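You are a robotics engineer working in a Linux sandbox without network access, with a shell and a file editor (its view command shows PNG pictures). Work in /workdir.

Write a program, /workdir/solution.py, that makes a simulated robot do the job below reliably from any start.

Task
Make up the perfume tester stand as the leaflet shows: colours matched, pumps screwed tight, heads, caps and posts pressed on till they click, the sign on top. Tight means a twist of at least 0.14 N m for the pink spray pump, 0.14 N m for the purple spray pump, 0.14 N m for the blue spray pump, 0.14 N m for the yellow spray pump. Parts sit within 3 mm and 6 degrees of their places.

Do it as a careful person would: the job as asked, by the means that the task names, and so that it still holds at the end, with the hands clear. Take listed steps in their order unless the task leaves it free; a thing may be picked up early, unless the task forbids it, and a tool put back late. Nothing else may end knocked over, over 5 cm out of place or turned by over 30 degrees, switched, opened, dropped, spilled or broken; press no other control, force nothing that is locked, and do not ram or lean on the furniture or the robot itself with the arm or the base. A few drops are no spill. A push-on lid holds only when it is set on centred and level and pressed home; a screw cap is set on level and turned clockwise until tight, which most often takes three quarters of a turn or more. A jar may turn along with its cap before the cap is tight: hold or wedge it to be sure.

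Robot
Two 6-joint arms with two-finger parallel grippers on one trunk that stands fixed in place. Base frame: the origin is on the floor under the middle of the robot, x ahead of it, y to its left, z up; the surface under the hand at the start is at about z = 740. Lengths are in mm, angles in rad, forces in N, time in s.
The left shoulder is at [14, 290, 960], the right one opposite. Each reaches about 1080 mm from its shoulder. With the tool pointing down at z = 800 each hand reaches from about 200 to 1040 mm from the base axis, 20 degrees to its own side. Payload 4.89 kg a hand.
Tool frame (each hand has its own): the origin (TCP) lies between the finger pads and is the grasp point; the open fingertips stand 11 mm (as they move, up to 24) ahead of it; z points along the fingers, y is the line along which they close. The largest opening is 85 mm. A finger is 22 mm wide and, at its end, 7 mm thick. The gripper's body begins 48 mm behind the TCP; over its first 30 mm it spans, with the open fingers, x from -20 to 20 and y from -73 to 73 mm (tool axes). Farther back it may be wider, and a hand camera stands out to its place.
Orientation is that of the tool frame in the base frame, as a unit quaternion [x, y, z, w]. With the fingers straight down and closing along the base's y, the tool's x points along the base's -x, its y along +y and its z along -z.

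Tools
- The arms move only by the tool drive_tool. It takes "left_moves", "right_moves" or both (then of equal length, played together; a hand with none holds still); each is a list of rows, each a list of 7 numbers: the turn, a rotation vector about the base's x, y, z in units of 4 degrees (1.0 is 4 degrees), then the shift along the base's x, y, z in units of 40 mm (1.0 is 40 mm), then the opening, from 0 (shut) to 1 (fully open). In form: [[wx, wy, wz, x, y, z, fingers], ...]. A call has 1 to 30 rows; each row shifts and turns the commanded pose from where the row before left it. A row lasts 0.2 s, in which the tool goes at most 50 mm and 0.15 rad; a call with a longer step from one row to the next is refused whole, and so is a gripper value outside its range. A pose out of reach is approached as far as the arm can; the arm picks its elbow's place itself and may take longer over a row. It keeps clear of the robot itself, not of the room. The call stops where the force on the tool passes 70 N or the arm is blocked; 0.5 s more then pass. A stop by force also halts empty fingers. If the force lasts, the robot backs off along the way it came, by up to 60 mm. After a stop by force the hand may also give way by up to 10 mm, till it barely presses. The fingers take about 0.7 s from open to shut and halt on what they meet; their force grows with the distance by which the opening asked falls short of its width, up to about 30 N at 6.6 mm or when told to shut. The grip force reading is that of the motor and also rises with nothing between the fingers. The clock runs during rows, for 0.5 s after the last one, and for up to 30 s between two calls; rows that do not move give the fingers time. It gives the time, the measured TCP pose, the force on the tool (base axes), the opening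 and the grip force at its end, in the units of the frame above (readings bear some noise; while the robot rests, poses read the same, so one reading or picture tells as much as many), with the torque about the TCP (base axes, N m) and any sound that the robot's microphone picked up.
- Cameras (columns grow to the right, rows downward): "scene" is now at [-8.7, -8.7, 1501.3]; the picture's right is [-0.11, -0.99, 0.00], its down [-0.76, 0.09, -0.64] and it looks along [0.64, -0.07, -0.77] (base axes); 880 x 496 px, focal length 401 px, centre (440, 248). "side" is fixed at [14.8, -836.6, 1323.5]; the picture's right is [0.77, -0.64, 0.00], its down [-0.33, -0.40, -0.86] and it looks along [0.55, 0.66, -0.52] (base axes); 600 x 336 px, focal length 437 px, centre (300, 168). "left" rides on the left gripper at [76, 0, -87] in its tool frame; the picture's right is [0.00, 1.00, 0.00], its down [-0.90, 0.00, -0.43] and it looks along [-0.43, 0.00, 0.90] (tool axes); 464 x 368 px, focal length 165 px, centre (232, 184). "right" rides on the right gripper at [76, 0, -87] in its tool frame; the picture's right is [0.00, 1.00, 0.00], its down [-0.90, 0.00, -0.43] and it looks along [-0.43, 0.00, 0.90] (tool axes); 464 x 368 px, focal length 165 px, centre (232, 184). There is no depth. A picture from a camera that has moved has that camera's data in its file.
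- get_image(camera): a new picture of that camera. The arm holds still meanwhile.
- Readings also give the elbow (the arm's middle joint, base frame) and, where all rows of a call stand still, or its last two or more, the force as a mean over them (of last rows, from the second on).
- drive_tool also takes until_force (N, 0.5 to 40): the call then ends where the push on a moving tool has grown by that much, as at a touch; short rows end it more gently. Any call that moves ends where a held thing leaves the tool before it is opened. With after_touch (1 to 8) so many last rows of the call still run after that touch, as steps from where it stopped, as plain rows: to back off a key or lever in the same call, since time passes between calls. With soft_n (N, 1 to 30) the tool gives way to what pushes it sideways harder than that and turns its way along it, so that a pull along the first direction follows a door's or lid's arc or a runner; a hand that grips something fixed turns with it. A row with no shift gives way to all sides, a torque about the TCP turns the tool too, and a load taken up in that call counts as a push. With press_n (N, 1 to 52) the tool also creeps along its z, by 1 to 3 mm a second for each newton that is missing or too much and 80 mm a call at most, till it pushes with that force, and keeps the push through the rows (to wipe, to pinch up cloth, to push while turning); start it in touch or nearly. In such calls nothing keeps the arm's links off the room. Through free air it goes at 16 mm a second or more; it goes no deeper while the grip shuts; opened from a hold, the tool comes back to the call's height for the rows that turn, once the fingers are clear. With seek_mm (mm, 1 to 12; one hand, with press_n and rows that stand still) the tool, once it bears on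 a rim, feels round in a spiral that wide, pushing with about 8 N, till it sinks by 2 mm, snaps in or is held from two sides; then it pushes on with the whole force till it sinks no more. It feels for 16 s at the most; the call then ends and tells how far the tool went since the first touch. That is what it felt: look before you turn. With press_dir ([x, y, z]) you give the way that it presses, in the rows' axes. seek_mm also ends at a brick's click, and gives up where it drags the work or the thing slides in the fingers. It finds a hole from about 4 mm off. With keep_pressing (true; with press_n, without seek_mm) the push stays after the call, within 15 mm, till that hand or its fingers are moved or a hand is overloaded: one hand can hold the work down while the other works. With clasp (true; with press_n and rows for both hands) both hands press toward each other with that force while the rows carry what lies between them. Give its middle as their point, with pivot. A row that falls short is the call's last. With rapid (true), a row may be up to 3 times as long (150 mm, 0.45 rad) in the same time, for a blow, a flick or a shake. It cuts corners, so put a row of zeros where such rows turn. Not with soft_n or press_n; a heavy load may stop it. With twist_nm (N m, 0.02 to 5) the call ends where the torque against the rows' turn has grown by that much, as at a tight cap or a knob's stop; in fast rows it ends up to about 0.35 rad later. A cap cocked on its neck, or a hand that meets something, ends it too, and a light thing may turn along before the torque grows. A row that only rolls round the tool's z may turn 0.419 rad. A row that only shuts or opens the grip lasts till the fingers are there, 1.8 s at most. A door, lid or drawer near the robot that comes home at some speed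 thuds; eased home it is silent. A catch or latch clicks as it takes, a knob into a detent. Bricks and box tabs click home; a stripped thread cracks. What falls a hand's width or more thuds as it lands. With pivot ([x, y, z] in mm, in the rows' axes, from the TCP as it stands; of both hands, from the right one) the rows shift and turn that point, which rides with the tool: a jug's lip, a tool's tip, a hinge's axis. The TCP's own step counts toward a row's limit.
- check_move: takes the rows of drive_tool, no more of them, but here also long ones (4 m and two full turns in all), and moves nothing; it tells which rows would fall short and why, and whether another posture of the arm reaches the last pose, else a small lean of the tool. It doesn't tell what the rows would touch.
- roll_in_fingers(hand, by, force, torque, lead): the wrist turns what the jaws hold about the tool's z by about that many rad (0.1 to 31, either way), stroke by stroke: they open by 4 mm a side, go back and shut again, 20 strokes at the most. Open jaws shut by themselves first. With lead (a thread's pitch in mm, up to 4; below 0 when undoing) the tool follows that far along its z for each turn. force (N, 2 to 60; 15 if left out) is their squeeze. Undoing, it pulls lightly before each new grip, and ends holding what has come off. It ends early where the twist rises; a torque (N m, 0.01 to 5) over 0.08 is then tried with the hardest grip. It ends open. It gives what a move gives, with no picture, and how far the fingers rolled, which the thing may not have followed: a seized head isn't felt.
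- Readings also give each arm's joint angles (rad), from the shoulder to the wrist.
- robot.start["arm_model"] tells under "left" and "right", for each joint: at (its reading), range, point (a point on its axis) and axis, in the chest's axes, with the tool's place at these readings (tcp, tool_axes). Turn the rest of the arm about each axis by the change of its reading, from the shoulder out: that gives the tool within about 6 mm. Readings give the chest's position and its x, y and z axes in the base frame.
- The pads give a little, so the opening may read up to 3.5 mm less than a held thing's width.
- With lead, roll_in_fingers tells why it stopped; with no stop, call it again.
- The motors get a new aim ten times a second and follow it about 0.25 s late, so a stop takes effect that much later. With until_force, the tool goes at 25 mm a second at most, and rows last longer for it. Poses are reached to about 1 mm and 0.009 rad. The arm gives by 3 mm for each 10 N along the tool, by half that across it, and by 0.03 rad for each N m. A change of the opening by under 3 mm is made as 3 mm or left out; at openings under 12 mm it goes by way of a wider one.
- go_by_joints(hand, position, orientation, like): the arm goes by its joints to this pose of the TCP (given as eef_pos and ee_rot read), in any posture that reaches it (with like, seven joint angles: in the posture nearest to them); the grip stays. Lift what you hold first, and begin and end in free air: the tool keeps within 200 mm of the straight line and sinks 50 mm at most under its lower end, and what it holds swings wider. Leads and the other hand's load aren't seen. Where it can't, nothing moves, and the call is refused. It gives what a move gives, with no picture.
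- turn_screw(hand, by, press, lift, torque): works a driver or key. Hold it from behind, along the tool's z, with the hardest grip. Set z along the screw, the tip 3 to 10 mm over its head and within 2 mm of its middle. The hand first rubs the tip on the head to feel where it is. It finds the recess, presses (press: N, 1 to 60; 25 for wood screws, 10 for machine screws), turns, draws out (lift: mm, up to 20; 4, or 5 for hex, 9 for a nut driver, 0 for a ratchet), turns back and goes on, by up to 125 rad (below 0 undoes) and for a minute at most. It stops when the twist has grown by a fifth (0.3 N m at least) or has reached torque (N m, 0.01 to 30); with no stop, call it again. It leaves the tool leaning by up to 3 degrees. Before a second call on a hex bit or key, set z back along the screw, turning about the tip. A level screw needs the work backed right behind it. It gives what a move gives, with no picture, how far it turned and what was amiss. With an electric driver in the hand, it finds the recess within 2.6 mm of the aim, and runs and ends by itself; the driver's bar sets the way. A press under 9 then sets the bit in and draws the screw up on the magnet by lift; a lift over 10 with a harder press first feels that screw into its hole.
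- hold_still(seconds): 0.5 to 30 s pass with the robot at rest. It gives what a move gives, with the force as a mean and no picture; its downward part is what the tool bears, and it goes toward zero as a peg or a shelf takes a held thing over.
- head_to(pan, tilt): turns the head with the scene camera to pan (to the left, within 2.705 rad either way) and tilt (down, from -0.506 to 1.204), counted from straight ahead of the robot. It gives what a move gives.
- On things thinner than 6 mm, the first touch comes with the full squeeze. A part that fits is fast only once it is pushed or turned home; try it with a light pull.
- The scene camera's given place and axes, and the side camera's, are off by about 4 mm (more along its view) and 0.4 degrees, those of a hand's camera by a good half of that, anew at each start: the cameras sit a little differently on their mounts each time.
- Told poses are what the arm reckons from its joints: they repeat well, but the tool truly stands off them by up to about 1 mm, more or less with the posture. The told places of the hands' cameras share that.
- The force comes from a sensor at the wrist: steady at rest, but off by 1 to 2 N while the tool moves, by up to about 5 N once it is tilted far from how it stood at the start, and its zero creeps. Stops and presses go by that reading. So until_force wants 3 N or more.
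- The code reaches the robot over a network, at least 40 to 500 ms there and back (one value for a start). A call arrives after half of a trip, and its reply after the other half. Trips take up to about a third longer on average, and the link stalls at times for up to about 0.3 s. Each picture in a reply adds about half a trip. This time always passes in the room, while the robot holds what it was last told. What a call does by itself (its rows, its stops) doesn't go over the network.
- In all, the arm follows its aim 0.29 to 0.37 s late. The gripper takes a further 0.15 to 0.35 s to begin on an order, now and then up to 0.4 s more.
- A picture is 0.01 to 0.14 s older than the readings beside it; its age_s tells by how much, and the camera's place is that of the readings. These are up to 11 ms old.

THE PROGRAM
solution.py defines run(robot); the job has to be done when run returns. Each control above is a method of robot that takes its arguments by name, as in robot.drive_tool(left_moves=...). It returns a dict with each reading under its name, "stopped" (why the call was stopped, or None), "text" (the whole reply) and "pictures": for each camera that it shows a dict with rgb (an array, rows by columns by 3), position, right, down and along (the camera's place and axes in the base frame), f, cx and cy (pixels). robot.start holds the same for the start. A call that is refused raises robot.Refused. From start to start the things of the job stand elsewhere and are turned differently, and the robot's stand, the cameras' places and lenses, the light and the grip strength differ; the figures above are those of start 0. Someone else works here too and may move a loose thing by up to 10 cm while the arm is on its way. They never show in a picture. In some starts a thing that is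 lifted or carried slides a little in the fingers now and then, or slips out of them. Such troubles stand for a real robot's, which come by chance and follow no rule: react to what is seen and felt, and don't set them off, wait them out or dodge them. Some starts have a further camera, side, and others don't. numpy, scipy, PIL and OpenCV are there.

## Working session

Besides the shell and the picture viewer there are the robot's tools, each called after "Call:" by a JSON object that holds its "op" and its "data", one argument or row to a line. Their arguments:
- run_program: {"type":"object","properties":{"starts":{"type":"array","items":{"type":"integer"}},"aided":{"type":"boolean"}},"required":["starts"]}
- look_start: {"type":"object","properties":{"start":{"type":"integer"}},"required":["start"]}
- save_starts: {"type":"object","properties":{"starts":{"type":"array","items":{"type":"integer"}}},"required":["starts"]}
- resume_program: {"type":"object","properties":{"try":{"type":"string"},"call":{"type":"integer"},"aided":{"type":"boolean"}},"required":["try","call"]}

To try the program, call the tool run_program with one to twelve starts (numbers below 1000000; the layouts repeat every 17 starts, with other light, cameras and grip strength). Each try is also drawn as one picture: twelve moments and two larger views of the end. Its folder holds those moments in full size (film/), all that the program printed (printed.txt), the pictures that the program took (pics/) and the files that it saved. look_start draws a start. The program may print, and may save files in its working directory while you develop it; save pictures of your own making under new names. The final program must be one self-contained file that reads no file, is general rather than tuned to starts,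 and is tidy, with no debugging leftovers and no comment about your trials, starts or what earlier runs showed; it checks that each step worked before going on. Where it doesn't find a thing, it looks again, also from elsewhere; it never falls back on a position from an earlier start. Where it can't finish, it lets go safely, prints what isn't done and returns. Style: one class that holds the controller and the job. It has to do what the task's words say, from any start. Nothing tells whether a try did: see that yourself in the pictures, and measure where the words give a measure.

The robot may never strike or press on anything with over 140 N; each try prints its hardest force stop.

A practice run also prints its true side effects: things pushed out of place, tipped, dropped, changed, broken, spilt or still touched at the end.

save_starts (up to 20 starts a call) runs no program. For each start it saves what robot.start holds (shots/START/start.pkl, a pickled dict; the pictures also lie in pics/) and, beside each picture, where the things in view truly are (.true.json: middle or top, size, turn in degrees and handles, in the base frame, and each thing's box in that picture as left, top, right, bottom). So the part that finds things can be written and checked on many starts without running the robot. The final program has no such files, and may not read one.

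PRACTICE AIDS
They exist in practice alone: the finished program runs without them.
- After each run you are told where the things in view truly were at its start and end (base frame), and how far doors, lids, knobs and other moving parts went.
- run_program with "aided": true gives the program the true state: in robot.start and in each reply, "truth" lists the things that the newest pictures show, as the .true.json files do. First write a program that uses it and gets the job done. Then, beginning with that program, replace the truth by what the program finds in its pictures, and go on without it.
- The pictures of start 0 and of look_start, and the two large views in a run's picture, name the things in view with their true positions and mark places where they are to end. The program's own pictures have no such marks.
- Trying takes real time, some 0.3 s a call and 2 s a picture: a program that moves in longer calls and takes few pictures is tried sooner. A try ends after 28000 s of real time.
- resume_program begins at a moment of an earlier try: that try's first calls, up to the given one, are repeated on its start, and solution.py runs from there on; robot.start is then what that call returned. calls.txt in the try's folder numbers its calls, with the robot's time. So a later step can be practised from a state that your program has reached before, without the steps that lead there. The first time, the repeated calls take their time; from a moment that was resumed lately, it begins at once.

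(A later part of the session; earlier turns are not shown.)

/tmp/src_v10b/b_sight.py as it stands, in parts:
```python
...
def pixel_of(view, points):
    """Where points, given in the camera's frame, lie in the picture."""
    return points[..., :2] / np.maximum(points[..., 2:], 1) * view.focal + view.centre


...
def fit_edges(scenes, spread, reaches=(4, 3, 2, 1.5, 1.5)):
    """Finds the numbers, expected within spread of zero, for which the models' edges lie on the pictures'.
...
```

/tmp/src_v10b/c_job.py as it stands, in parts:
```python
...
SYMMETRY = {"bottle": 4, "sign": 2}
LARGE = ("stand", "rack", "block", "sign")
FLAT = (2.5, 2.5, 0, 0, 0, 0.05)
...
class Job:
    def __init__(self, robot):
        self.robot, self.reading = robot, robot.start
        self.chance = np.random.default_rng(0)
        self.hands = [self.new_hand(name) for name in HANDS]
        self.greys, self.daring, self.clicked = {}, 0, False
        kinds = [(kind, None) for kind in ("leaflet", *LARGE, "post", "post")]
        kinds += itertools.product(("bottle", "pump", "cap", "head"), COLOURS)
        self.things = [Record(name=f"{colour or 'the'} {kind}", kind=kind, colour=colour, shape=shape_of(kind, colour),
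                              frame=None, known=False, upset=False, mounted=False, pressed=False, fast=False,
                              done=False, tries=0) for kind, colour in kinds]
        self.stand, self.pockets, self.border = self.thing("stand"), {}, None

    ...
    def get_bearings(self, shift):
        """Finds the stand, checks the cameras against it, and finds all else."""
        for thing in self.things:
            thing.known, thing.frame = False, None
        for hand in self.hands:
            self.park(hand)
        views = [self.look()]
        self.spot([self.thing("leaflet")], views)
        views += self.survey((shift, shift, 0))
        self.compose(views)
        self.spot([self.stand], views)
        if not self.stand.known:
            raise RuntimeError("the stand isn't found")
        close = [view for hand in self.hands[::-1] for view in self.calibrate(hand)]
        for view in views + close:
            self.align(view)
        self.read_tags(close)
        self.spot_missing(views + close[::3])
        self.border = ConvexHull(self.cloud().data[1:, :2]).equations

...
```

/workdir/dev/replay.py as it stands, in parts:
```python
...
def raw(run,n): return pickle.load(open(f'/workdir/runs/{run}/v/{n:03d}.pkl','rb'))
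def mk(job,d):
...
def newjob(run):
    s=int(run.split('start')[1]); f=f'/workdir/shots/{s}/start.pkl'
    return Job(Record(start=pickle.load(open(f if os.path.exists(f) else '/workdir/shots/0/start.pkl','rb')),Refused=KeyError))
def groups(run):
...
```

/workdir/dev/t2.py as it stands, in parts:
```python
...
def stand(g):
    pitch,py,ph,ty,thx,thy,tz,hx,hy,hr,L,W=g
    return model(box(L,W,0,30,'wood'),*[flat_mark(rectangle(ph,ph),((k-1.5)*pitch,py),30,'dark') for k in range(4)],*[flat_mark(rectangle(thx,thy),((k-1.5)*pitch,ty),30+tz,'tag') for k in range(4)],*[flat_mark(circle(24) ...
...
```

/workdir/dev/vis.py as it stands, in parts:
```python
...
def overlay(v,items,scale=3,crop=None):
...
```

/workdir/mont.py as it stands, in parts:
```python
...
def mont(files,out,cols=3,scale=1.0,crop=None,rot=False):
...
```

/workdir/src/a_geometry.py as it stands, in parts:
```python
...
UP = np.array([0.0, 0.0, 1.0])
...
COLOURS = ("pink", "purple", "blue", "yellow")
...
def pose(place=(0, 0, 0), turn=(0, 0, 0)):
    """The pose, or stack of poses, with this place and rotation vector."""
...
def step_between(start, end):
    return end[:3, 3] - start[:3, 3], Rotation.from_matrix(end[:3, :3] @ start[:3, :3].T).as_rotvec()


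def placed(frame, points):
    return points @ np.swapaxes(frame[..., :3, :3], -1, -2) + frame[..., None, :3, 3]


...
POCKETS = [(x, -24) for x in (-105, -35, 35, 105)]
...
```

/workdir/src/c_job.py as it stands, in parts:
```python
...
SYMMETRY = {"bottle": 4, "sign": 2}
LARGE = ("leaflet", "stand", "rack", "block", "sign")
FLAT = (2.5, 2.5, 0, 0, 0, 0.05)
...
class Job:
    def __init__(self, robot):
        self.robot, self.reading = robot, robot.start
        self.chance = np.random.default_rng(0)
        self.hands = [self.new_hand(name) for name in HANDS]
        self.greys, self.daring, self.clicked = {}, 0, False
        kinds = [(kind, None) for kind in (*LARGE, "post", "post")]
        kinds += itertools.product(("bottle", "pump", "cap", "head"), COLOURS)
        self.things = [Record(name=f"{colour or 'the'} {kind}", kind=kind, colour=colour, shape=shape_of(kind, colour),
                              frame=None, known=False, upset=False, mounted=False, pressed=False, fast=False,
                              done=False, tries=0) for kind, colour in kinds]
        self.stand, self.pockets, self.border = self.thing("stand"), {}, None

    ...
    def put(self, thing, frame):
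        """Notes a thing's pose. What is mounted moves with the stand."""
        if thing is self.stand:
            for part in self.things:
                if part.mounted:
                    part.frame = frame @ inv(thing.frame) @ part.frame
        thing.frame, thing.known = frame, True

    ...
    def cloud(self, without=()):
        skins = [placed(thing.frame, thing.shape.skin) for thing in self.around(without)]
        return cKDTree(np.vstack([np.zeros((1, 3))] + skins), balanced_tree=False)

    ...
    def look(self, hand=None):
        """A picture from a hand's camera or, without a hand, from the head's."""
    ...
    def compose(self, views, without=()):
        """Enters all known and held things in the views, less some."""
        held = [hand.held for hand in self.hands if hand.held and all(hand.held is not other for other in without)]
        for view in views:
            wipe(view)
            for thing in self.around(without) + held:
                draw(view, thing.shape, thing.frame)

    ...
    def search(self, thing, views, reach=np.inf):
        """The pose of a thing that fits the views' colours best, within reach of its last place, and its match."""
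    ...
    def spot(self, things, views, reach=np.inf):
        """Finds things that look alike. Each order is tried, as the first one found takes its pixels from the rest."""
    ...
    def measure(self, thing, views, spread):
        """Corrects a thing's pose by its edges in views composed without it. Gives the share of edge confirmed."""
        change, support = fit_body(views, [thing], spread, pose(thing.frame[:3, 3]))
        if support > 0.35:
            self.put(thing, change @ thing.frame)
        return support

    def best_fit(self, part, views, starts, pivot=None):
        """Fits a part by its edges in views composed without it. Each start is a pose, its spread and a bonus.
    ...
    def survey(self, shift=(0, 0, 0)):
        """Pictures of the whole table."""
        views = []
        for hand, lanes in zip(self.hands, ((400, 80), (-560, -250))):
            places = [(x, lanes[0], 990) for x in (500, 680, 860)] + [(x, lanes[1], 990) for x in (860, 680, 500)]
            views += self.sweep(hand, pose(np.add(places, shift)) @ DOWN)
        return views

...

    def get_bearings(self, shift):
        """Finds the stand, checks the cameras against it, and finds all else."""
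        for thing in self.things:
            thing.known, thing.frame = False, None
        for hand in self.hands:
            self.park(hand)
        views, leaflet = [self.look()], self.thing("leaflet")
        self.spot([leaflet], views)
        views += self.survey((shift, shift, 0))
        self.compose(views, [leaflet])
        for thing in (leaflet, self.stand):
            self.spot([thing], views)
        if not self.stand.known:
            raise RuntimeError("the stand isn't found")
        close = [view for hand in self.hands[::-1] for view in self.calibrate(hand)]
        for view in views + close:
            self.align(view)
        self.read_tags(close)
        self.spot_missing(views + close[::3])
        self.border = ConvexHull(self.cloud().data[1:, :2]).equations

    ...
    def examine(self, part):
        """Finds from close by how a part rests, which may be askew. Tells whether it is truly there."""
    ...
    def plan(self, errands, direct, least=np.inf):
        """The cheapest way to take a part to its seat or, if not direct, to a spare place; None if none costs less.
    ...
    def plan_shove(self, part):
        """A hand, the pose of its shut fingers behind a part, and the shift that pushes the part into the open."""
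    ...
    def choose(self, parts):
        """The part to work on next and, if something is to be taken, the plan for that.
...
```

```bash
cd /workdir; export OMP_NUM_THREADS=1 OPENBLAS_NUM_THREADS=1; cat > dev/leaf3.py <<'E'
import sys; sys.path[:0]=['/workdir/dev']
from replay import *
ims=[]
for run in sys.argv[1:]:
    job=newjob(run); G=groups(run); L=job.things[0]
    V=[mk(job,raw(run,n)) for n in G[0]]; job.spot([L],V); f0=L.frame
    V+=[mk(job,raw(run,n)) for n in G[1]]; job.compose(V,[L]); job.spot([L],V); job.compose(V,[L])
    a=overlay(V[0],[(L.shape,L.frame)],1); 
    m=cv2.cvtColor(np.uint8(V[0].maps['print'].astype(int)+100),cv2.COLOR_GRAY2BGR)
    ims+=[a[:368,200:664],m[:368,200:664]]+[overlay(V[i],[(L.shape,L.frame)],1) for i in (4,len(V)-3)]
mont(ims,'view/leaf3.png',4)
E
python dev/leaf3.py 027_start218 027_start223 027_start216
```

```text
(no output)
```

View /workdir/view/leaf3.png

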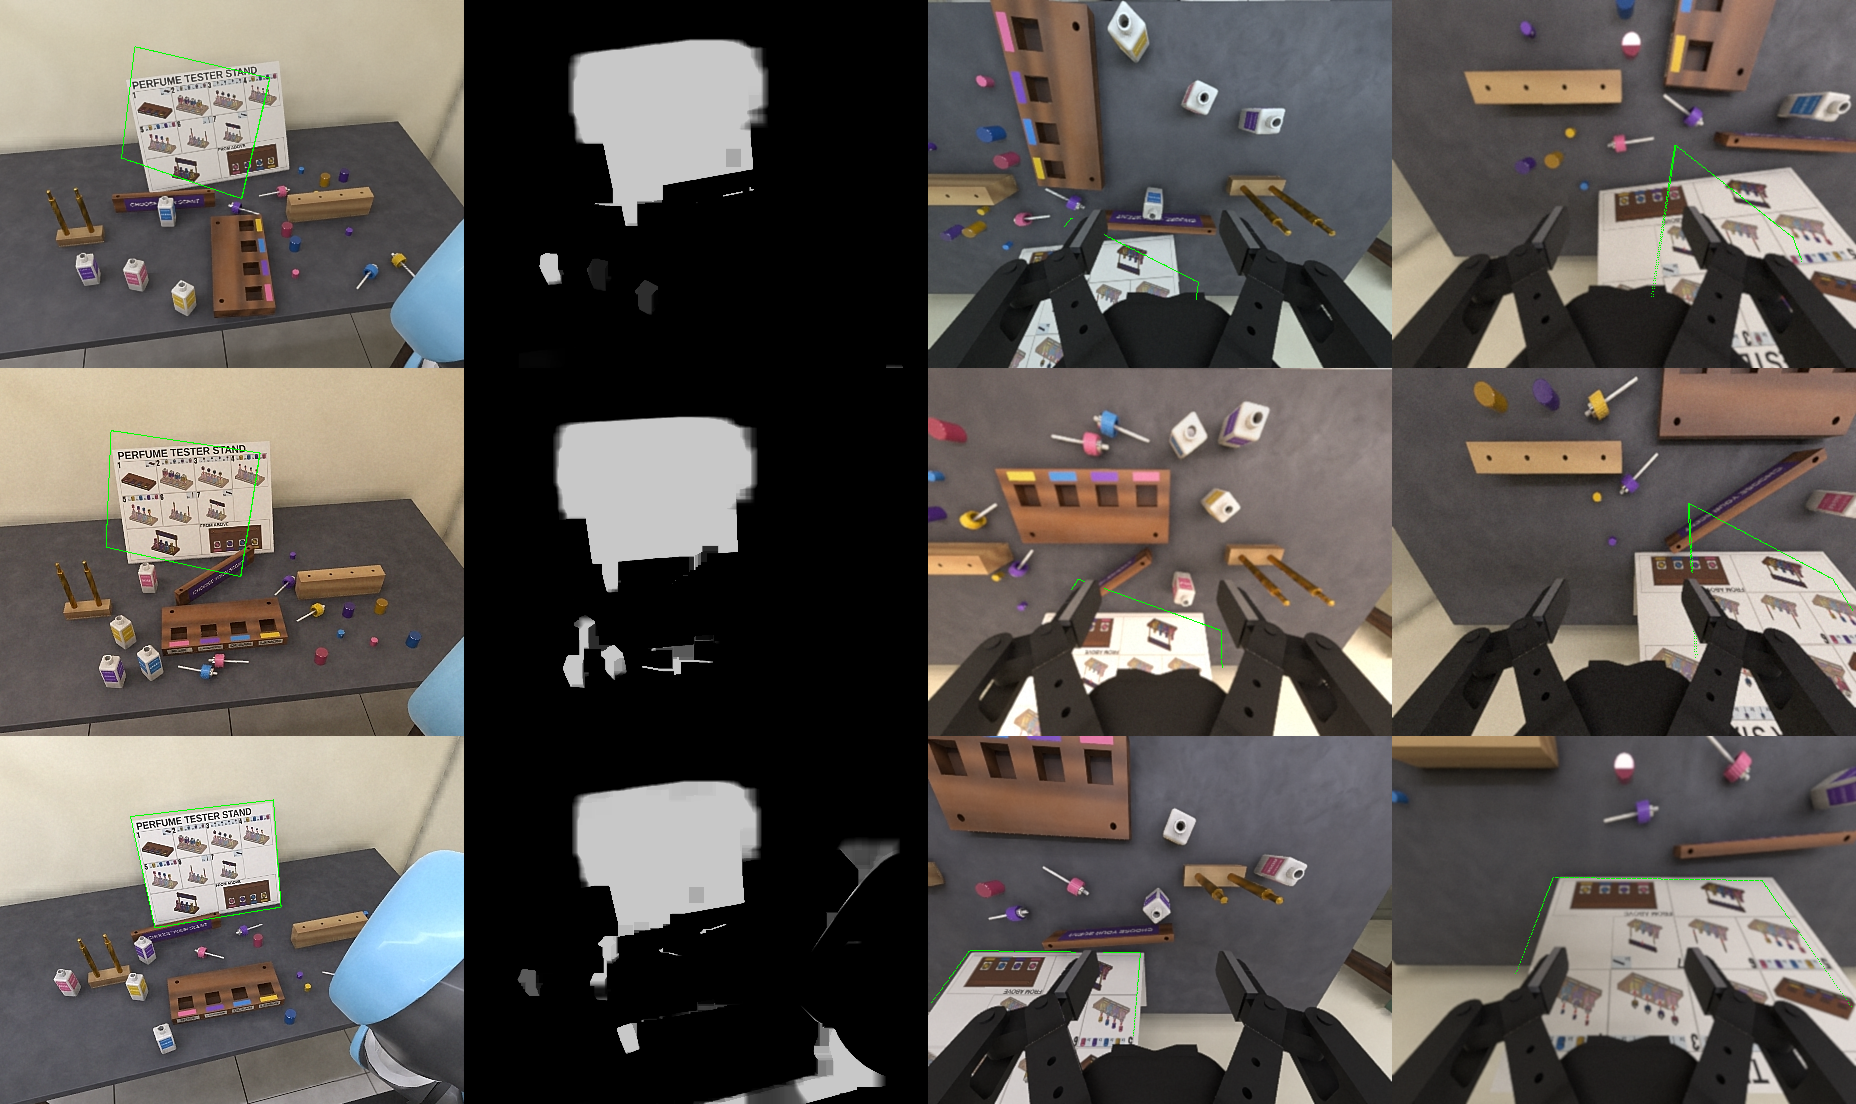

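```bash
cd /workdir; export OMP_NUM_THREADS=1 OPENBLAS_NUM_THREADS=1; cat > dev/leaf2.py <<'E'
import sys; sys.path[:0]=['/workdir/dev']
from replay import *
def one(run):
    job=newjob(run); G=groups(run); L=job.things[0]
    V=[mk(job,raw(run,n)) for n in G[0]]; job.spot([L],V); f0=L.frame; t=time.process_time()
    job.compose(V,[L])
    nearby=itertools.product((-20,0,20),(-20,0,20),np.arange(-3,4)*0.08)
    fit=job.best_fit(L,V,[(f0@pose((x,y,0),UP*yaw),(20,20,0,0,0,0.1),0) for x,y,yaw in nearby]); L.frame=f1=fit.frame
    t=time.process_time()-t
    V+=[mk(job,raw(run,n)) for n in G[1]]; job.compose(V,[L])
    s2=job.measure(L,V[1:],(8,8,0,0,0,0.03)); f2=L.frame
    H=V[1:]; sh=L.shape
    def scenes(n): 
        F=f2@pose((n[0],n[1],0),(0,0,n[2]))
        return [(v,sh,inv(v.frame)@F) for v in H]
    n,sup=fit_edges(scenes,(8,8,.03),(10,8,6,4,3,2,1.5,1.5))
    f3=f2@pose((n[0],n[1],0),(0,0,n[2]))
    d=lambda a,b:np.r_[(inv(a)@b)[:2,3],np.degrees(step_between(a,b)[1][2])].round(1)
    return run,'head',d(f3,f0),'headedge',d(f3,f1),round(fit.support,2),'edge',d(f3,f2),round(s2,2),'sup',round(sup,2),f'{t:.1f}s',f3[:2,3].round(),np.degrees(np.arctan2(f3[1,0],f3[0,0])).round(1)
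if __name__=='__main__':
    import multiprocessing as mp
    with mp.Pool(2) as p:
        for r in p.imap(one,sys.argv[1:]): print(*r,flush=True)
E
python dev/leaf2.py $(ls runs | grep -E '^02[678]_')
```

```text
026_start200 head [10.5 -6.7 -0.3] headedge [-22.   -8.4   0.4] 0.73 edge [-22.   -8.4   0.4] 0.11 sup 0.58 1.4s [840. -49.] 0.2
026_start201 head [ -2.7  23.4 -14.7] headedge [-14.7   5.4  -0.9] 0.67 edge [-10.  -0.  -2.] 0.41 sup 0.49 1.4s [939. -96.] 7.6
026_start202 head [-2.  -0.2  1.5] headedge [-4.8  1.7 -0.3] 0.68 edge [-0.1  0.2 -0. ] 0.78 sup 0.78 1.4s [858.  19.] 2.2
026_start203 head [ 1.5  1.  -3.5] headedge [-11.4 -21.    0.5] 0.74 edge [ -1.7 -11.3   1.1] 0.4 sup 0.67 1.5s [995. -78.] 1.0
026_start204 head [ 3.2 -0.4 -2.3] headedge [-3.5  4.2  0.8] 0.82 edge [-1.9  4.3  1. ] 0.55 sup 0.49 1.5s [ 906. -146.] 1.1
026_start205 head [ 1.9  6.2 -2.6] headedge [-26.2   2.3   1.9] 0.74 edge [-26.2   2.3   1.9] 0.14 sup 0.42 1.5s [864.  48.] 10.0
026_start206 head [9.1 6.6 1.1] headedge [-14.9   0.2   0.8] 0.78 edge [-14.9   0.2   0.8] 0.31 sup 0.62 1.4s [944. -15.] -0.0
026_start207 head [ 19.2  15.2 -13.9] headedge [  4.8 -10.5  -1.3] 0.81 edge [ 0.9 -5.9 -1. ] 0.67 sup 0.54 1.4s [ 944. -160.] 5.2
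026_start208 head [-7.5 -2.7 -4.9] headedge [-11.1  -2.4   0.4] 0.59 edge [-0.9 -0.3  0.3] 0.61 sup 0.63 1.4s [ 815. -142.] 4.4
026_start209 head [ 7.8 -0.2  2.2] headedge [-11.7 -11.    0.2] 0.8 edge [-4.4 -2.6  1.4] 0.46 sup 0.58 1.5s [896. -30.] 2.2
026_start210 head [37.   1.8 -6.7] headedge [ 2.4 -6.1 -1.1] 0.74 edge [ 2.4 -6.1 -1.1] 0.18 sup 0.16 1.6s [ 910. -132.] -0.3
026_start211 head [17.5  8.8  1.9] headedge [-5.4  4.   1.6] 0.88 edge [-5.4  4.   1.6] 0.12 sup 0.15 1.6s [827. -35.] 0.8
027_start212 head [ 0.6  0.1 -0.2] headedge [-20.5 -14.7   0.4] 0.81 edge [-8.6 -2.8  1.7] 0.48 sup 0.48 1.4s [952.  99.] -1.6
027_start213 head [10.3 -1.1  0.9] headedge [  0.8 -13.9   0.1] 0.81 edge [-0.  -6.8 -0. ] 0.55 sup 0.64 1.5s [803. -31.] -4.7
027_start214 head [-2.1 13.2 -3.1] headedge [-11.5  20.3   0.4] 0.79 edge [ 1.  15.  -0.2] 0.49 sup 0.62 1.5s [ 861. -118.] -1.1
027_start215 head [-10.4   0.2  -0.7] headedge [-23.9  10.7   0.6] 0.81 edge [-23.9  10.7   0.6] 0.26 sup 0.65 1.5s [ 959. -101.] 0.1
027_start216 head [ 17.7   3.3 -12.6] headedge [-14.4 -13.    0.6] 0.76 edge [-14.4 -13.    0.6] 0.22 sup 0.53 1.6s [ 850. -167.] 0.2
027_start217 head [-1.6 -3.2  1.2] headedge [-6.2  0.2 -0.1] 0.67 edge [-2.2 -0.6 -1. ] 0.4 sup 0.49 1.6s [841. -44.] -0.2
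027_start218 head [ 13.6  17.2 -13.5] headedge [-26.6   2.9  -0.1] 0.77 edge [-26.6   2.9  -0.1] 0.19 sup 0.5 1.4s [934. -98.] 7.6
027_start219 head [-10.6  -8.8   0.7] headedge [-14.6  -7.6  -0.5] 0.67 edge [-4.4 -5.9 -0. ] 0.58 sup 0.51 1.5s [857.  18.] 2.3
027_start220 head [-0.6 -4.1 -5.9] headedge [ -8.  -18.3  -1.4] 0.81 edge [ 0.2 -8.9 -0. ] 0.38 sup 0.44 1.3s [997. -77.] 2.4
027_start221 head [-0.1 11.9 -0.1] headedge [-16.1   1.6  -0.5] 0.8 edge [-16.1   1.6  -0.5] 0.33 sup 0.73 1.5s [ 909. -155.] 2.0
027_start222 head [ 4.4  4.9 -3.4] headedge [-6.2 13.1 -0.1] 0.81 edge [ 1.2 11.8 -0.4] 0.47 sup 0.58 1.4s [867.  50.] 12.2
027_start223 head [27.4 -6.1  0.7] headedge [-8.2 -2.8 -0.6] 0.76 edge [-8.2 -2.8 -0.6] 0.19 sup 0.17 1.5s [906. -19.] 0.5
028_start213 head [10.4 -0.9  0.7] headedge [  0.8 -14.    0.1] 0.81 edge [ 0.1 -7.4  0. ] 0.53 sup 0.64 1.3s [803. -31.] -4.7
028_start224 head [ 17.6  21.9 -19. ] headedge [-19.4   8.6  -4.8] 0.7 edge [-19.4   8.6  -4.8] 0.15 sup 0.23 1.5s [ 931. -163.] 8.9
028_start225 head [-2.2 -4.5 -6.1] headedge [-7.5 -6.2  0.2] 0.64 edge [-2.5 -3.6  0.2] 0.43 sup 0.46 1.3s [ 815. -140.] 4.7
028_start226 head [ 10.7 -11.    0.6] headedge [ -5.1 -13.4  -0.3] 0.8 edge [ 0.1 -6.2 -0. ] 0.77 sup 0.81 1.5s [897. -28.] 2.5
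028_start227 head [  3.7 -11.2  -3.2] headedge [ -1.9 -12.9  -0.3] 0.66 edge [ 0.2 -7.1 -0.1] 0.64 sup 0.57 1.3s [ 952. -140.] -1.7
028_start228 head [10.8  1.2 -2.1] headedge [-4.1 -6.  -0.7] 0.9 edge [-4.1 -6.  -0.7] 0.15 sup 0.14 1.6s [825. -35.] 2.5
028_start229 head [ 4.6 17.  -4.3] headedge [-7.7 -3.9 -0.9] 0.81 edge [-0.2  2.1 -0.3] 0.73 sup 0.68 1.4s [951. 100.] -0.6
028_start230 head [-11.4   5.9   0.4] headedge [-13.4   5.1   0.5] 0.67 edge [-4.   2.9  0. ] 0.35 sup 0.62 1.5s [803. -30.] -4.6
028_start231 head [ 0.  -4.4 -0.5] headedge [-6.5 -2.2 -0.3] 0.66 edge [-6.5 -2.2 -0.3] 0.15 sup 0.12 1.3s [ 839. -116.] -0.9
028_start232 head [-6.5  7.2 -0.5] headedge [-23.3  -3.8   0. ] 0.81 edge [-23.3  -3.8   0. ] 0.32 sup 0.67 1.5s [ 958. -101.] 0.5
028_start233 head [ 7.4  3.6 -6.9] headedge [-22.7  -6.4   1. ] 0.76 edge [-22.7  -6.4   1. ] 0.26 sup 0.58 1.4s [ 848. -166.] 0.3
028_start234 head [ 17.  -14.2  -1. ] headedge [-15.9  -8.9  -0.6] 0.74 edge [-7.1 -3.8  0.1] 0.38 sup 0.41 1.5s [840. -48.] 0.5
```

```bash
cd /workdir; export OMP_NUM_THREADS=1 OPENBLAS_NUM_THREADS=1; cat > dev/leaf2.py <<'E'
import sys; sys.path[:0]=['/workdir/dev']
from replay import *
def one(run):
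    job=newjob(run); G=groups(run); L=job.things[0]
    V=[mk(job,raw(run,n)) for n in G[0]]; job.spot([L],V); f0=L.frame
    V+=[mk(job,raw(run,n)) for n in G[1]]; job.compose(V,[L]); t=time.process_time()
    f=f0; S=[]
    for views,step in ((V[:1],(0,0,0,0,0,.07)),(V[1:],(10,0,0,0,0,0)),(V[1:],(0,10,0,0,0,0))):
        steps=np.outer(range(-4,5),step)
        fit=job.best_fit(L,views,[(g,(15,15,0,0,0,0.07),0) for g in f@pose(steps[:,:3],steps[:,3:])]); f=fit.frame; S.append(round(fit.support,2))
    t1=time.process_time()-t; t=time.process_time()
    nearby=itertools.product(range(-24,25,12),(-16,0,16),np.arange(-3,4)*0.08)
    fit=job.best_fit(L,V,[(f0@pose((x,y,0),UP*yaw),(15,15,0,0,0,0.07),0) for x,y,yaw in nearby]); f3=fit.frame
    t=time.process_time()-t
    d=lambda a,b:np.r_[(inv(a)@b)[:2,3],np.degrees(step_between(a,b)[1][2])].round(1)
    return run,'head',d(f3,f0),'coord',d(f3,f),S,f'{t1:.1f}s','grid',round(fit.support,2),f'{t:.1f}s',f3[:2,3].round(),np.degrees(np.arctan2(f3[1,0],f3[0,0])).round(1)
if __name__=='__main__':
    import multiprocessing as mp
    with mp.Pool(2) as p:
        for r in p.imap(one,sys.argv[1:]): print(*r,flush=True)
E
python dev/leaf2.py $(ls runs | grep -E '^02[678]_')
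```

```text
026_start200 head [12.1 -3.3  0.1] coord [2.3 3.9 0.1] [np.float64(0.67), np.float64(0.59), np.float64(0.6)] 2.2s grid 0.57 13.5s [838. -52.] -0.2
026_start201 head [ -2.1  22.5 -14.6] coord [-0.8 -6.7 -0.1] [np.float64(0.67), np.float64(0.63), np.float64(0.68)] 2.1s grid 0.57 12.7s [939. -95.] 7.5
026_start202 head [-2.2 -0.4  1.5] coord [ 0.1 -0.   0. ] [np.float64(0.68), np.float64(0.78), np.float64(0.78)] 2.1s grid 0.72 13.3s [858.  20.] 2.2
026_start203 head [ 5.4  5.9 -3.4] coord [3.1 4.3 0.2] [np.float64(0.67), np.float64(0.65), np.float64(0.67)] 1.8s grid 0.57 11.6s [991. -83.] 0.9
026_start204 head [ 5.4  5.2 -3.2] coord [ 8.7 -3.8  0.2] [np.float64(0.82), np.float64(0.65), np.float64(0.69)] 2.0s grid 0.62 12.6s [ 904. -151.] 1.9
026_start205 head [-1.9  6.  -4.5] coord [-0.  -0.2 -0. ] [np.float64(0.67), np.float64(0.72), np.float64(0.72)] 2.0s grid 0.71 13.2s [868.  49.] 11.9
026_start206 head [10.7 10.3  1. ] coord [ 2.7  3.3 -0.1] [np.float64(0.65), np.float64(0.72), np.float64(0.72)] 1.9s grid 0.59 12.0s [943. -19.] 0.1
026_start207 head [ 21.5  11.2 -12.9] coord [-2.2 -7.1  0.1] [np.float64(0.69), np.float64(0.65), np.float64(0.78)] 1.9s grid 0.69 11.9s [ 941. -156.] 4.3
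026_start208 head [-7.6 -2.7 -4.8] coord [-2.2  4.9 -0.2] [np.float64(0.57), np.float64(0.63), np.float64(0.64)] 2.2s grid 0.58 13.7s [ 815. -142.] 4.3
026_start209 head [8.7 0.4 2.3] coord [-0.  -0.1 -0. ] [np.float64(0.67), np.float64(0.8), np.float64(0.77)] 1.9s grid 0.72 12.4s [895. -30.] 2.2
026_start210 head [-2.7 11.6 -5.4] coord [ 0.2  0.2 -0. ] [np.float64(0.67), np.float64(0.68), np.float64(0.68)] 1.8s grid 0.68 11.8s [ 950. -142.] -1.6
026_start211 head [-7.4 12.4  0.9] coord [ 0.4  0.7 -0. ] [np.float64(0.68), np.float64(0.7), np.float64(0.74)] 2.0s grid 0.67 12.9s [852. -38.] 1.9
027_start212 head [-1.1  1.3 -0.8] coord [-4.9 -0.6 -0.2] [np.float64(0.68), np.float64(0.71), np.float64(0.68)] 1.9s grid 0.64 12.0s [954.  97.] -1.0
027_start213 head [11.   0.   0.8] coord [-0.7  2.   0.2] [np.float64(0.81), np.float64(0.48), np.float64(0.71)] 2.0s grid 0.59 14.1s [802. -32.] -4.6
027_start214 head [-0.5 16.  -3.4] coord [ 0.8  1.2 -0.2] [np.float64(0.67), np.float64(0.55), np.float64(0.63)] 2.2s grid 0.57 13.6s [ 859. -121.] -0.8
027_start215 head [-9.5  1.4 -0.9] coord [-0.  -0.2 -0. ] [np.float64(0.68), np.float64(0.64), np.float64(0.64)] 2.0s grid 0.6 12.3s [ 958. -102.] 0.3
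027_start216 head [ 19.    5.6 -12.2] coord [0.1 0.2 0. ] [np.float64(0.64), np.float64(0.67), np.float64(0.66)] 2.0s grid 0.57 13.2s [ 849. -169.] -0.1
027_start217 head [-1.5 -2.1  0.7] coord [ 0.9  1.  -0. ] [np.float64(0.67), np.float64(0.53), np.float64(0.53)] 2.0s grid 0.49 13.0s [841. -45.] 0.4
027_start218 head [ 14.1  18.3 -13.4] coord [ 4.   2.4 -1. ] [np.float64(0.66), np.float64(0.56), np.float64(0.56)] 1.9s grid 0.49 12.2s [934. -99.] 7.5
027_start219 head [-7.3 -2.1  0.9] coord [0.  0.1 0.1] [np.float64(0.67), np.float64(0.81), np.float64(0.74)] 2.0s grid 0.72 12.3s [854.  11.] 2.1
027_start220 head [-0.6 -2.4 -4.2] coord [ 0.2 -0.   0.1] [np.float64(0.8), np.float64(0.48), np.float64(0.64)] 1.6s grid 0.61 10.7s [997. -79.] 0.7
027_start221 head [ 1.2 12.6 -0.2] coord [0. 0. 0.] [np.float64(0.68), np.float64(0.68), np.float64(0.79)] 1.8s grid 0.71 12.2s [ 908. -156.] 2.1
027_start222 head [ 4.8  6.  -3.2] coord [ 0.1 -0.2 -0.1] [np.float64(0.67), np.float64(0.68), np.float64(0.68)] 2.1s grid 0.64 12.6s [867.  48.] 12.1
027_start223 head [-12.6  -5.8   1.3] coord [-0.3  2.4  0.3] [np.float64(0.65), np.float64(0.64), np.float64(0.63)] 1.8s grid 0.55 11.8s [946. -19.] -0.1
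028_start213 head [11.6 -1.4  0.4] coord [ 0.6  0.8 -0.1] [np.float64(0.81), np.float64(0.49), np.float64(0.72)] 2.2s grid 0.65 13.9s [802. -30.] -4.4
028_start224 head [  1.3  21.1 -14. ] coord [-2.  -5.5 -0.1] [np.float64(0.66), np.float64(0.56), np.float64(0.62)] 1.8s grid 0.59 11.8s [ 945. -160.] 4.0
028_start225 head [-1.5 -0.1 -6.5] coord [-0.7  8.9 -0.7] [np.float64(0.64), np.float64(0.61), np.float64(0.61)] 2.0s grid 0.57 12.9s [ 815. -145.] 5.2
028_start226 head [13.8 -7.2  0.6] coord [ 2.5  3.2 -0. ] [np.float64(0.8), np.float64(0.85), np.float64(0.79)] 1.9s grid 0.78 12.6s [894. -32.] 2.6
028_start227 head [ 6.2 -5.9 -3.1] coord [-0.8 -1.2  0. ] [np.float64(0.66), np.float64(0.69), np.float64(0.66)] 1.8s grid 0.61 11.6s [ 950. -145.] -1.7
028_start228 head [-20.4  -1.2  -1.6] coord [-0.1  0.  -0. ] [np.float64(0.68), np.float64(0.66), np.float64(0.68)] 2.1s grid 0.59 13.3s [856. -31.] 2.1
028_start229 head [ 6.  14.9 -4.2] coord [ 0.  -0.2 -0.1] [np.float64(0.81), np.float64(0.8), np.float64(0.8)] 2.1s grid 0.68 12.0s [950. 102.] -0.7
028_start230 head [-6.9 11.9 -0.3] coord [ 3.7  4.8 -0.6] [np.float64(0.67), np.float64(0.62), np.float64(0.62)] 2.1s grid 0.51 13.9s [798. -36.] -4.0
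028_start231 head [-25.5   3.6  -1.4] coord [ 2.4 -0.8 -1. ] [np.float64(0.66), np.float64(0.64), np.float64(0.63)] 2.2s grid 0.54 13.1s [ 865. -124.] -0.0
028_start232 head [-3.6 10.  -0.4] coord [ 0.4  0.3 -0. ] [np.float64(0.69), np.float64(0.83), np.float64(0.83)] 1.9s grid 0.69 11.9s [ 956. -103.] 0.4
028_start233 head [ 9.1  4.8 -6.7] coord [0.1 0.4 0.1] [np.float64(0.63), np.float64(0.63), np.float64(0.64)] 2.1s grid 0.63 12.8s [ 847. -168.] 0.1
028_start234 head [ 19.3 -11.8  -0.8] coord [ 4.  -0.1  0. ] [np.float64(0.68), np.float64(0.53), np.float64(0.6)] 2.1s grid 0.47 14.3s [838. -51.] 0.3
```

```bash
cd /workdir; export OMP_NUM_THREADS=1 OPENBLAS_NUM_THREADS=1; python - <<'E'
p='src/c_job.py'; s=open(p).read()
s=s.replace('LARGE = ("leaflet", "stand",','LARGE = ("stand",').replace('for kind in (*LARGE, "post", "post")]','for kind in ("leaflet", *LARGE, "post", "post")]')
s=s.replace('''        views, leaflet = [self.look()], self.thing("leaflet")
        self.spot([leaflet], views)
        views += self.survey((shift, shift, 0))
        self.compose(views, [leaflet])
        for thing in (leaflet, self.stand):
            self.spot([thing], views)
''','''        views = [self.look()]
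        self.spot([self.thing("leaflet")], views)
        self.fit_leaflet(views, (0, 0, 0.07))
        views += self.survey((shift, shift, 0))
        for step in ((10, 0, 0), (0, 10, 0)):
            self.fit_leaflet(views[1:], step)
        self.compose(views)
        self.spot([self.stand], views)
''')
s=s.replace('''    def get_bearings(self, shift):
''','''    def fit_leaflet(self, views, step):
        """Corrects the leaflet's pose by its edges, from starts that differ by steps in x, y and turn."""
        leaflet, steps = self.thing("leaflet"), np.outer(range(-4, 5), step)
        if leaflet.known:
            self.compose(views, [leaflet])
            starts = [(leaflet.frame @ change, (15, 15, 0, 0, 0, 0.07), 0)
                      for change in pose(steps * (1, 1, 0), steps * UP)]
            leaflet.frame = self.best_fit(leaflet, views, starts).frame

    def get_bearings(self, shift):
''')
open(p,'w').write(s)
E
cat > dev/r228.py <<'E'
import sys; sys.path[:0]=['/workdir/dev']
from replay import *
run='028_start228'
job=newjob(run); G=groups(run); L=job.things[0]
V=[mk(job,raw(run,n)) for n in G[0]]; job.spot([L],V); job.fit_leaflet(V,(0,0,.07))
V+=[mk(job,raw(run,n)) for n in G[1]]
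for st in ((10,0,0),(0,10,0)): job.fit_leaflet(V[1:],st)
F=L.frame; print(F)
d=raw(run,80)
for t,(k,c,f,kn,m) in zip(job.things,d['things']): t.frame,t.known,t.mounted=f,kn,m
L.frame=F; job.hands[1].twist=inv(d['told'])@d['frame']
job.border=ConvexHull(job.cloud().data[1:,:2]).equations
P=job.thing('pump','pink'); P.upset=True
job.pockets={c:POCKETS[np.argmin([norm(placed(inv(job.stand.frame),job.thing('bottle',c).frame[None,:3,3])[0,:2]-p) for p in POCKETS])] for c in COLOURS}
for first,second in (((80,81,82,83),(84,85)),((87,88),(87,88)),(range(89,100),(87,88))):
    P.known=False
    V=[mk(job,raw(run,n)) for n in first]; job.compose(V); f,s=job.search(P,V); print('search',f[:3,3],f[:3,2],s)
    job.put(P,f); job.circle_round=lambda *a:[mk(job,raw(run,n)) for n in second]
    bf=job.best_fit
    def g(*a): r=Job.best_fit(job,*a); print(' fit',r.support,r.colour); return r
    job.best_fit=g
    print(job.examine(P),P.frame[:3,3],P.frame[:3,2],placed(P.frame,P.shape.middle))
    t=time.time(); part,plan=job.choose([P])
    if plan: print(plan.part.name,plan.cost,plan.direct,plan.hold.width,plan.grasp[:3,3],plan.grasp[:3,2],plan.grasp[:3,1],time.time()-t)
    else: print('shove',job.plan_shove(P)[1:])
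V=[mk(job,raw(run,n)) for n in (84,86,87)]; job.compose(V)
mont([overlay(v,[(L.shape,L.frame),(P.shape,P.frame)],4,600,pixel_of(v,placed(inv(v.frame),P.frame[None,:3,3]))[0]) for v in V],'view/c228.png')
E
python dev/r228.py
```

```text
[[  1.    -0.04   0.   856.17]
 [  0.04   1.     0.   -30.87]
 [ -0.    -0.     1.   740.73]
 [  0.     0.     0.     1.  ]]
search [ 842.19 -187.08  754.57] [-0.08  0.99  0.06] 0.7096140405960291
 fit 0.8518329527514301 0.5986554168728646
True [ 842.37 -186.98  754.57] [-0.11  0.99  0.06] [[ 843.59 -197.94  753.89]]
pink pump 18.249317334367998 True 29.4 [ 835.7  -166.85  772.26] [ 0.26 -0.64 -0.72] [-0.96 -0.09 -0.26] 4.142812728881836
search [ 848.6  -184.55  754.59] [0.03 1.   0.  ] 0.4749281544737283
 fit 0.8470575336874568 0.3473894812538947
True [ 851.36 -185.61  754.59] [ 0.03  1.   -0.  ] [[ 851.01 -196.66  754.59]]
pink pump 16.139847972549024 False 24.5 [ 837.26 -172.91  779.71] [ 0.5  -0.02 -0.87] [ 0.03  1.   -0.  ] 7.751216650009155
search [ 850.31 -183.7   754.57] [0.02 1.   0.06] 0.31608653706869355
 fit 0.8406156615328433 0.34742010475372687
True [ 851.39 -185.64  754.59] [ 0.03  1.   -0.  ] [[ 851.02 -196.68  754.59]]
pink pump 16.147701179263017 False 24.5 [ 837.3  -172.92  779.71] [ 0.5  -0.02 -0.87] [ 0.03  1.   -0.  ] 7.999237060546875
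```

View /workdir/view/c228.png

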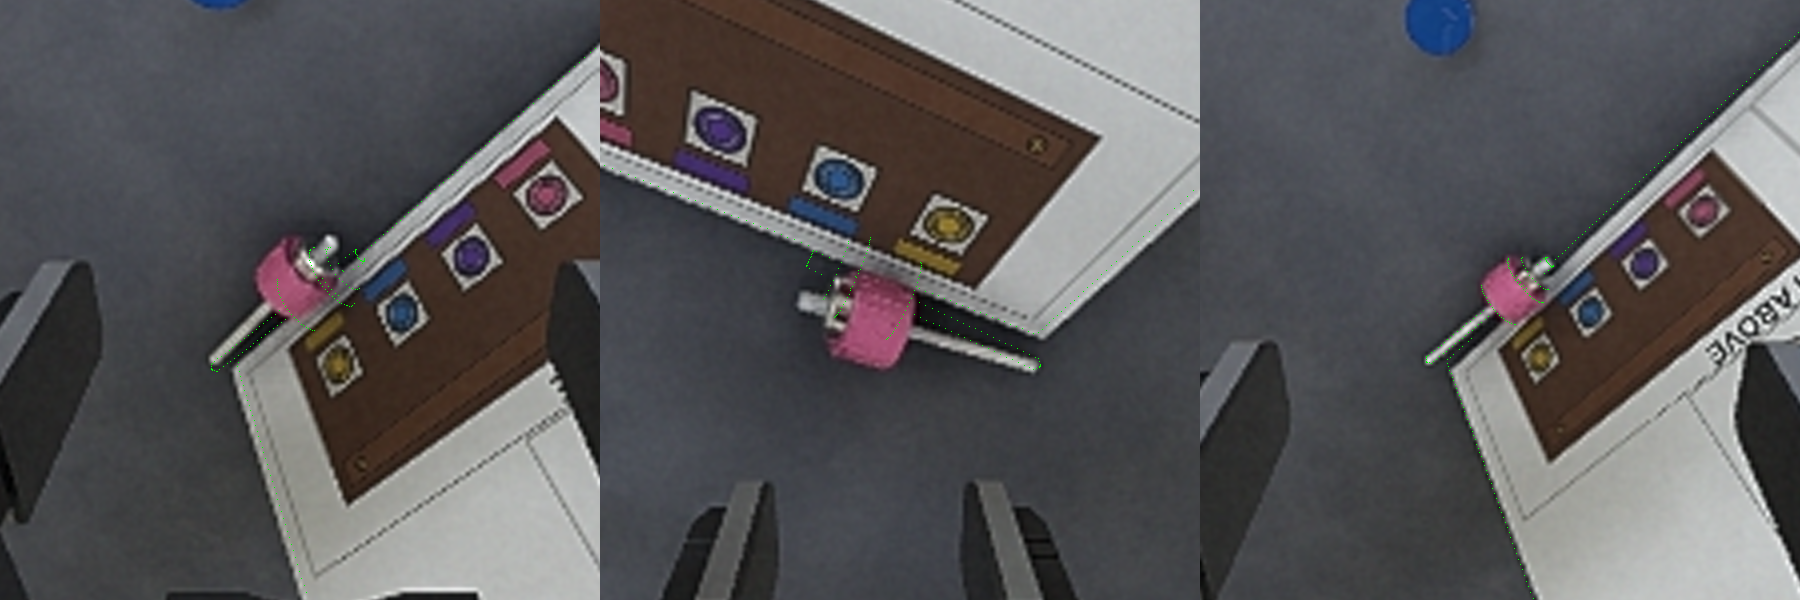

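```bash
cd /workdir; for r in 028_start224 028_start231; do cat runs/$r/printed.txt; grep -n "doesn't go in" runs/$r/log.txt | cut -c1-60; done
```

```text
pink pump: it doesn't go in
pink pump: it doesn't go in
The stand is made up.
559: 958.2 #303  !! insert RuntimeError("it doesn't go in")
560: 958.2 #303 !! advance RuntimeError("it doesn't go in")
580: 968.8 #310  !! insert RuntimeError("it doesn't go in")
581: 968.8 #310 !! advance RuntimeError("it doesn't go in")
yellow pump: it has moved
yellow pump: it doesn't go in
pink pump: it doesn't go in
pink pump: it doesn't go in
pink cap: stopped in row 27 (right hand): the held thing left the tool; the commanded pose is now the measured one
pink cap: it is the other way round
The stand is made up.
393: 553.4 #201  !! insert RuntimeError("it doesn't go in")
394: 553.4 #201 !! advance RuntimeError("it doesn't go in")
584: 966.8 #302  !! insert RuntimeError("it doesn't go in")
585: 966.8 #302 !! advance RuntimeError("it doesn't go in")
605: 976.4 #309  !! insert RuntimeError("it doesn't go in")
606: 976.4 #309 !! advance RuntimeError("it doesn't go in")
```

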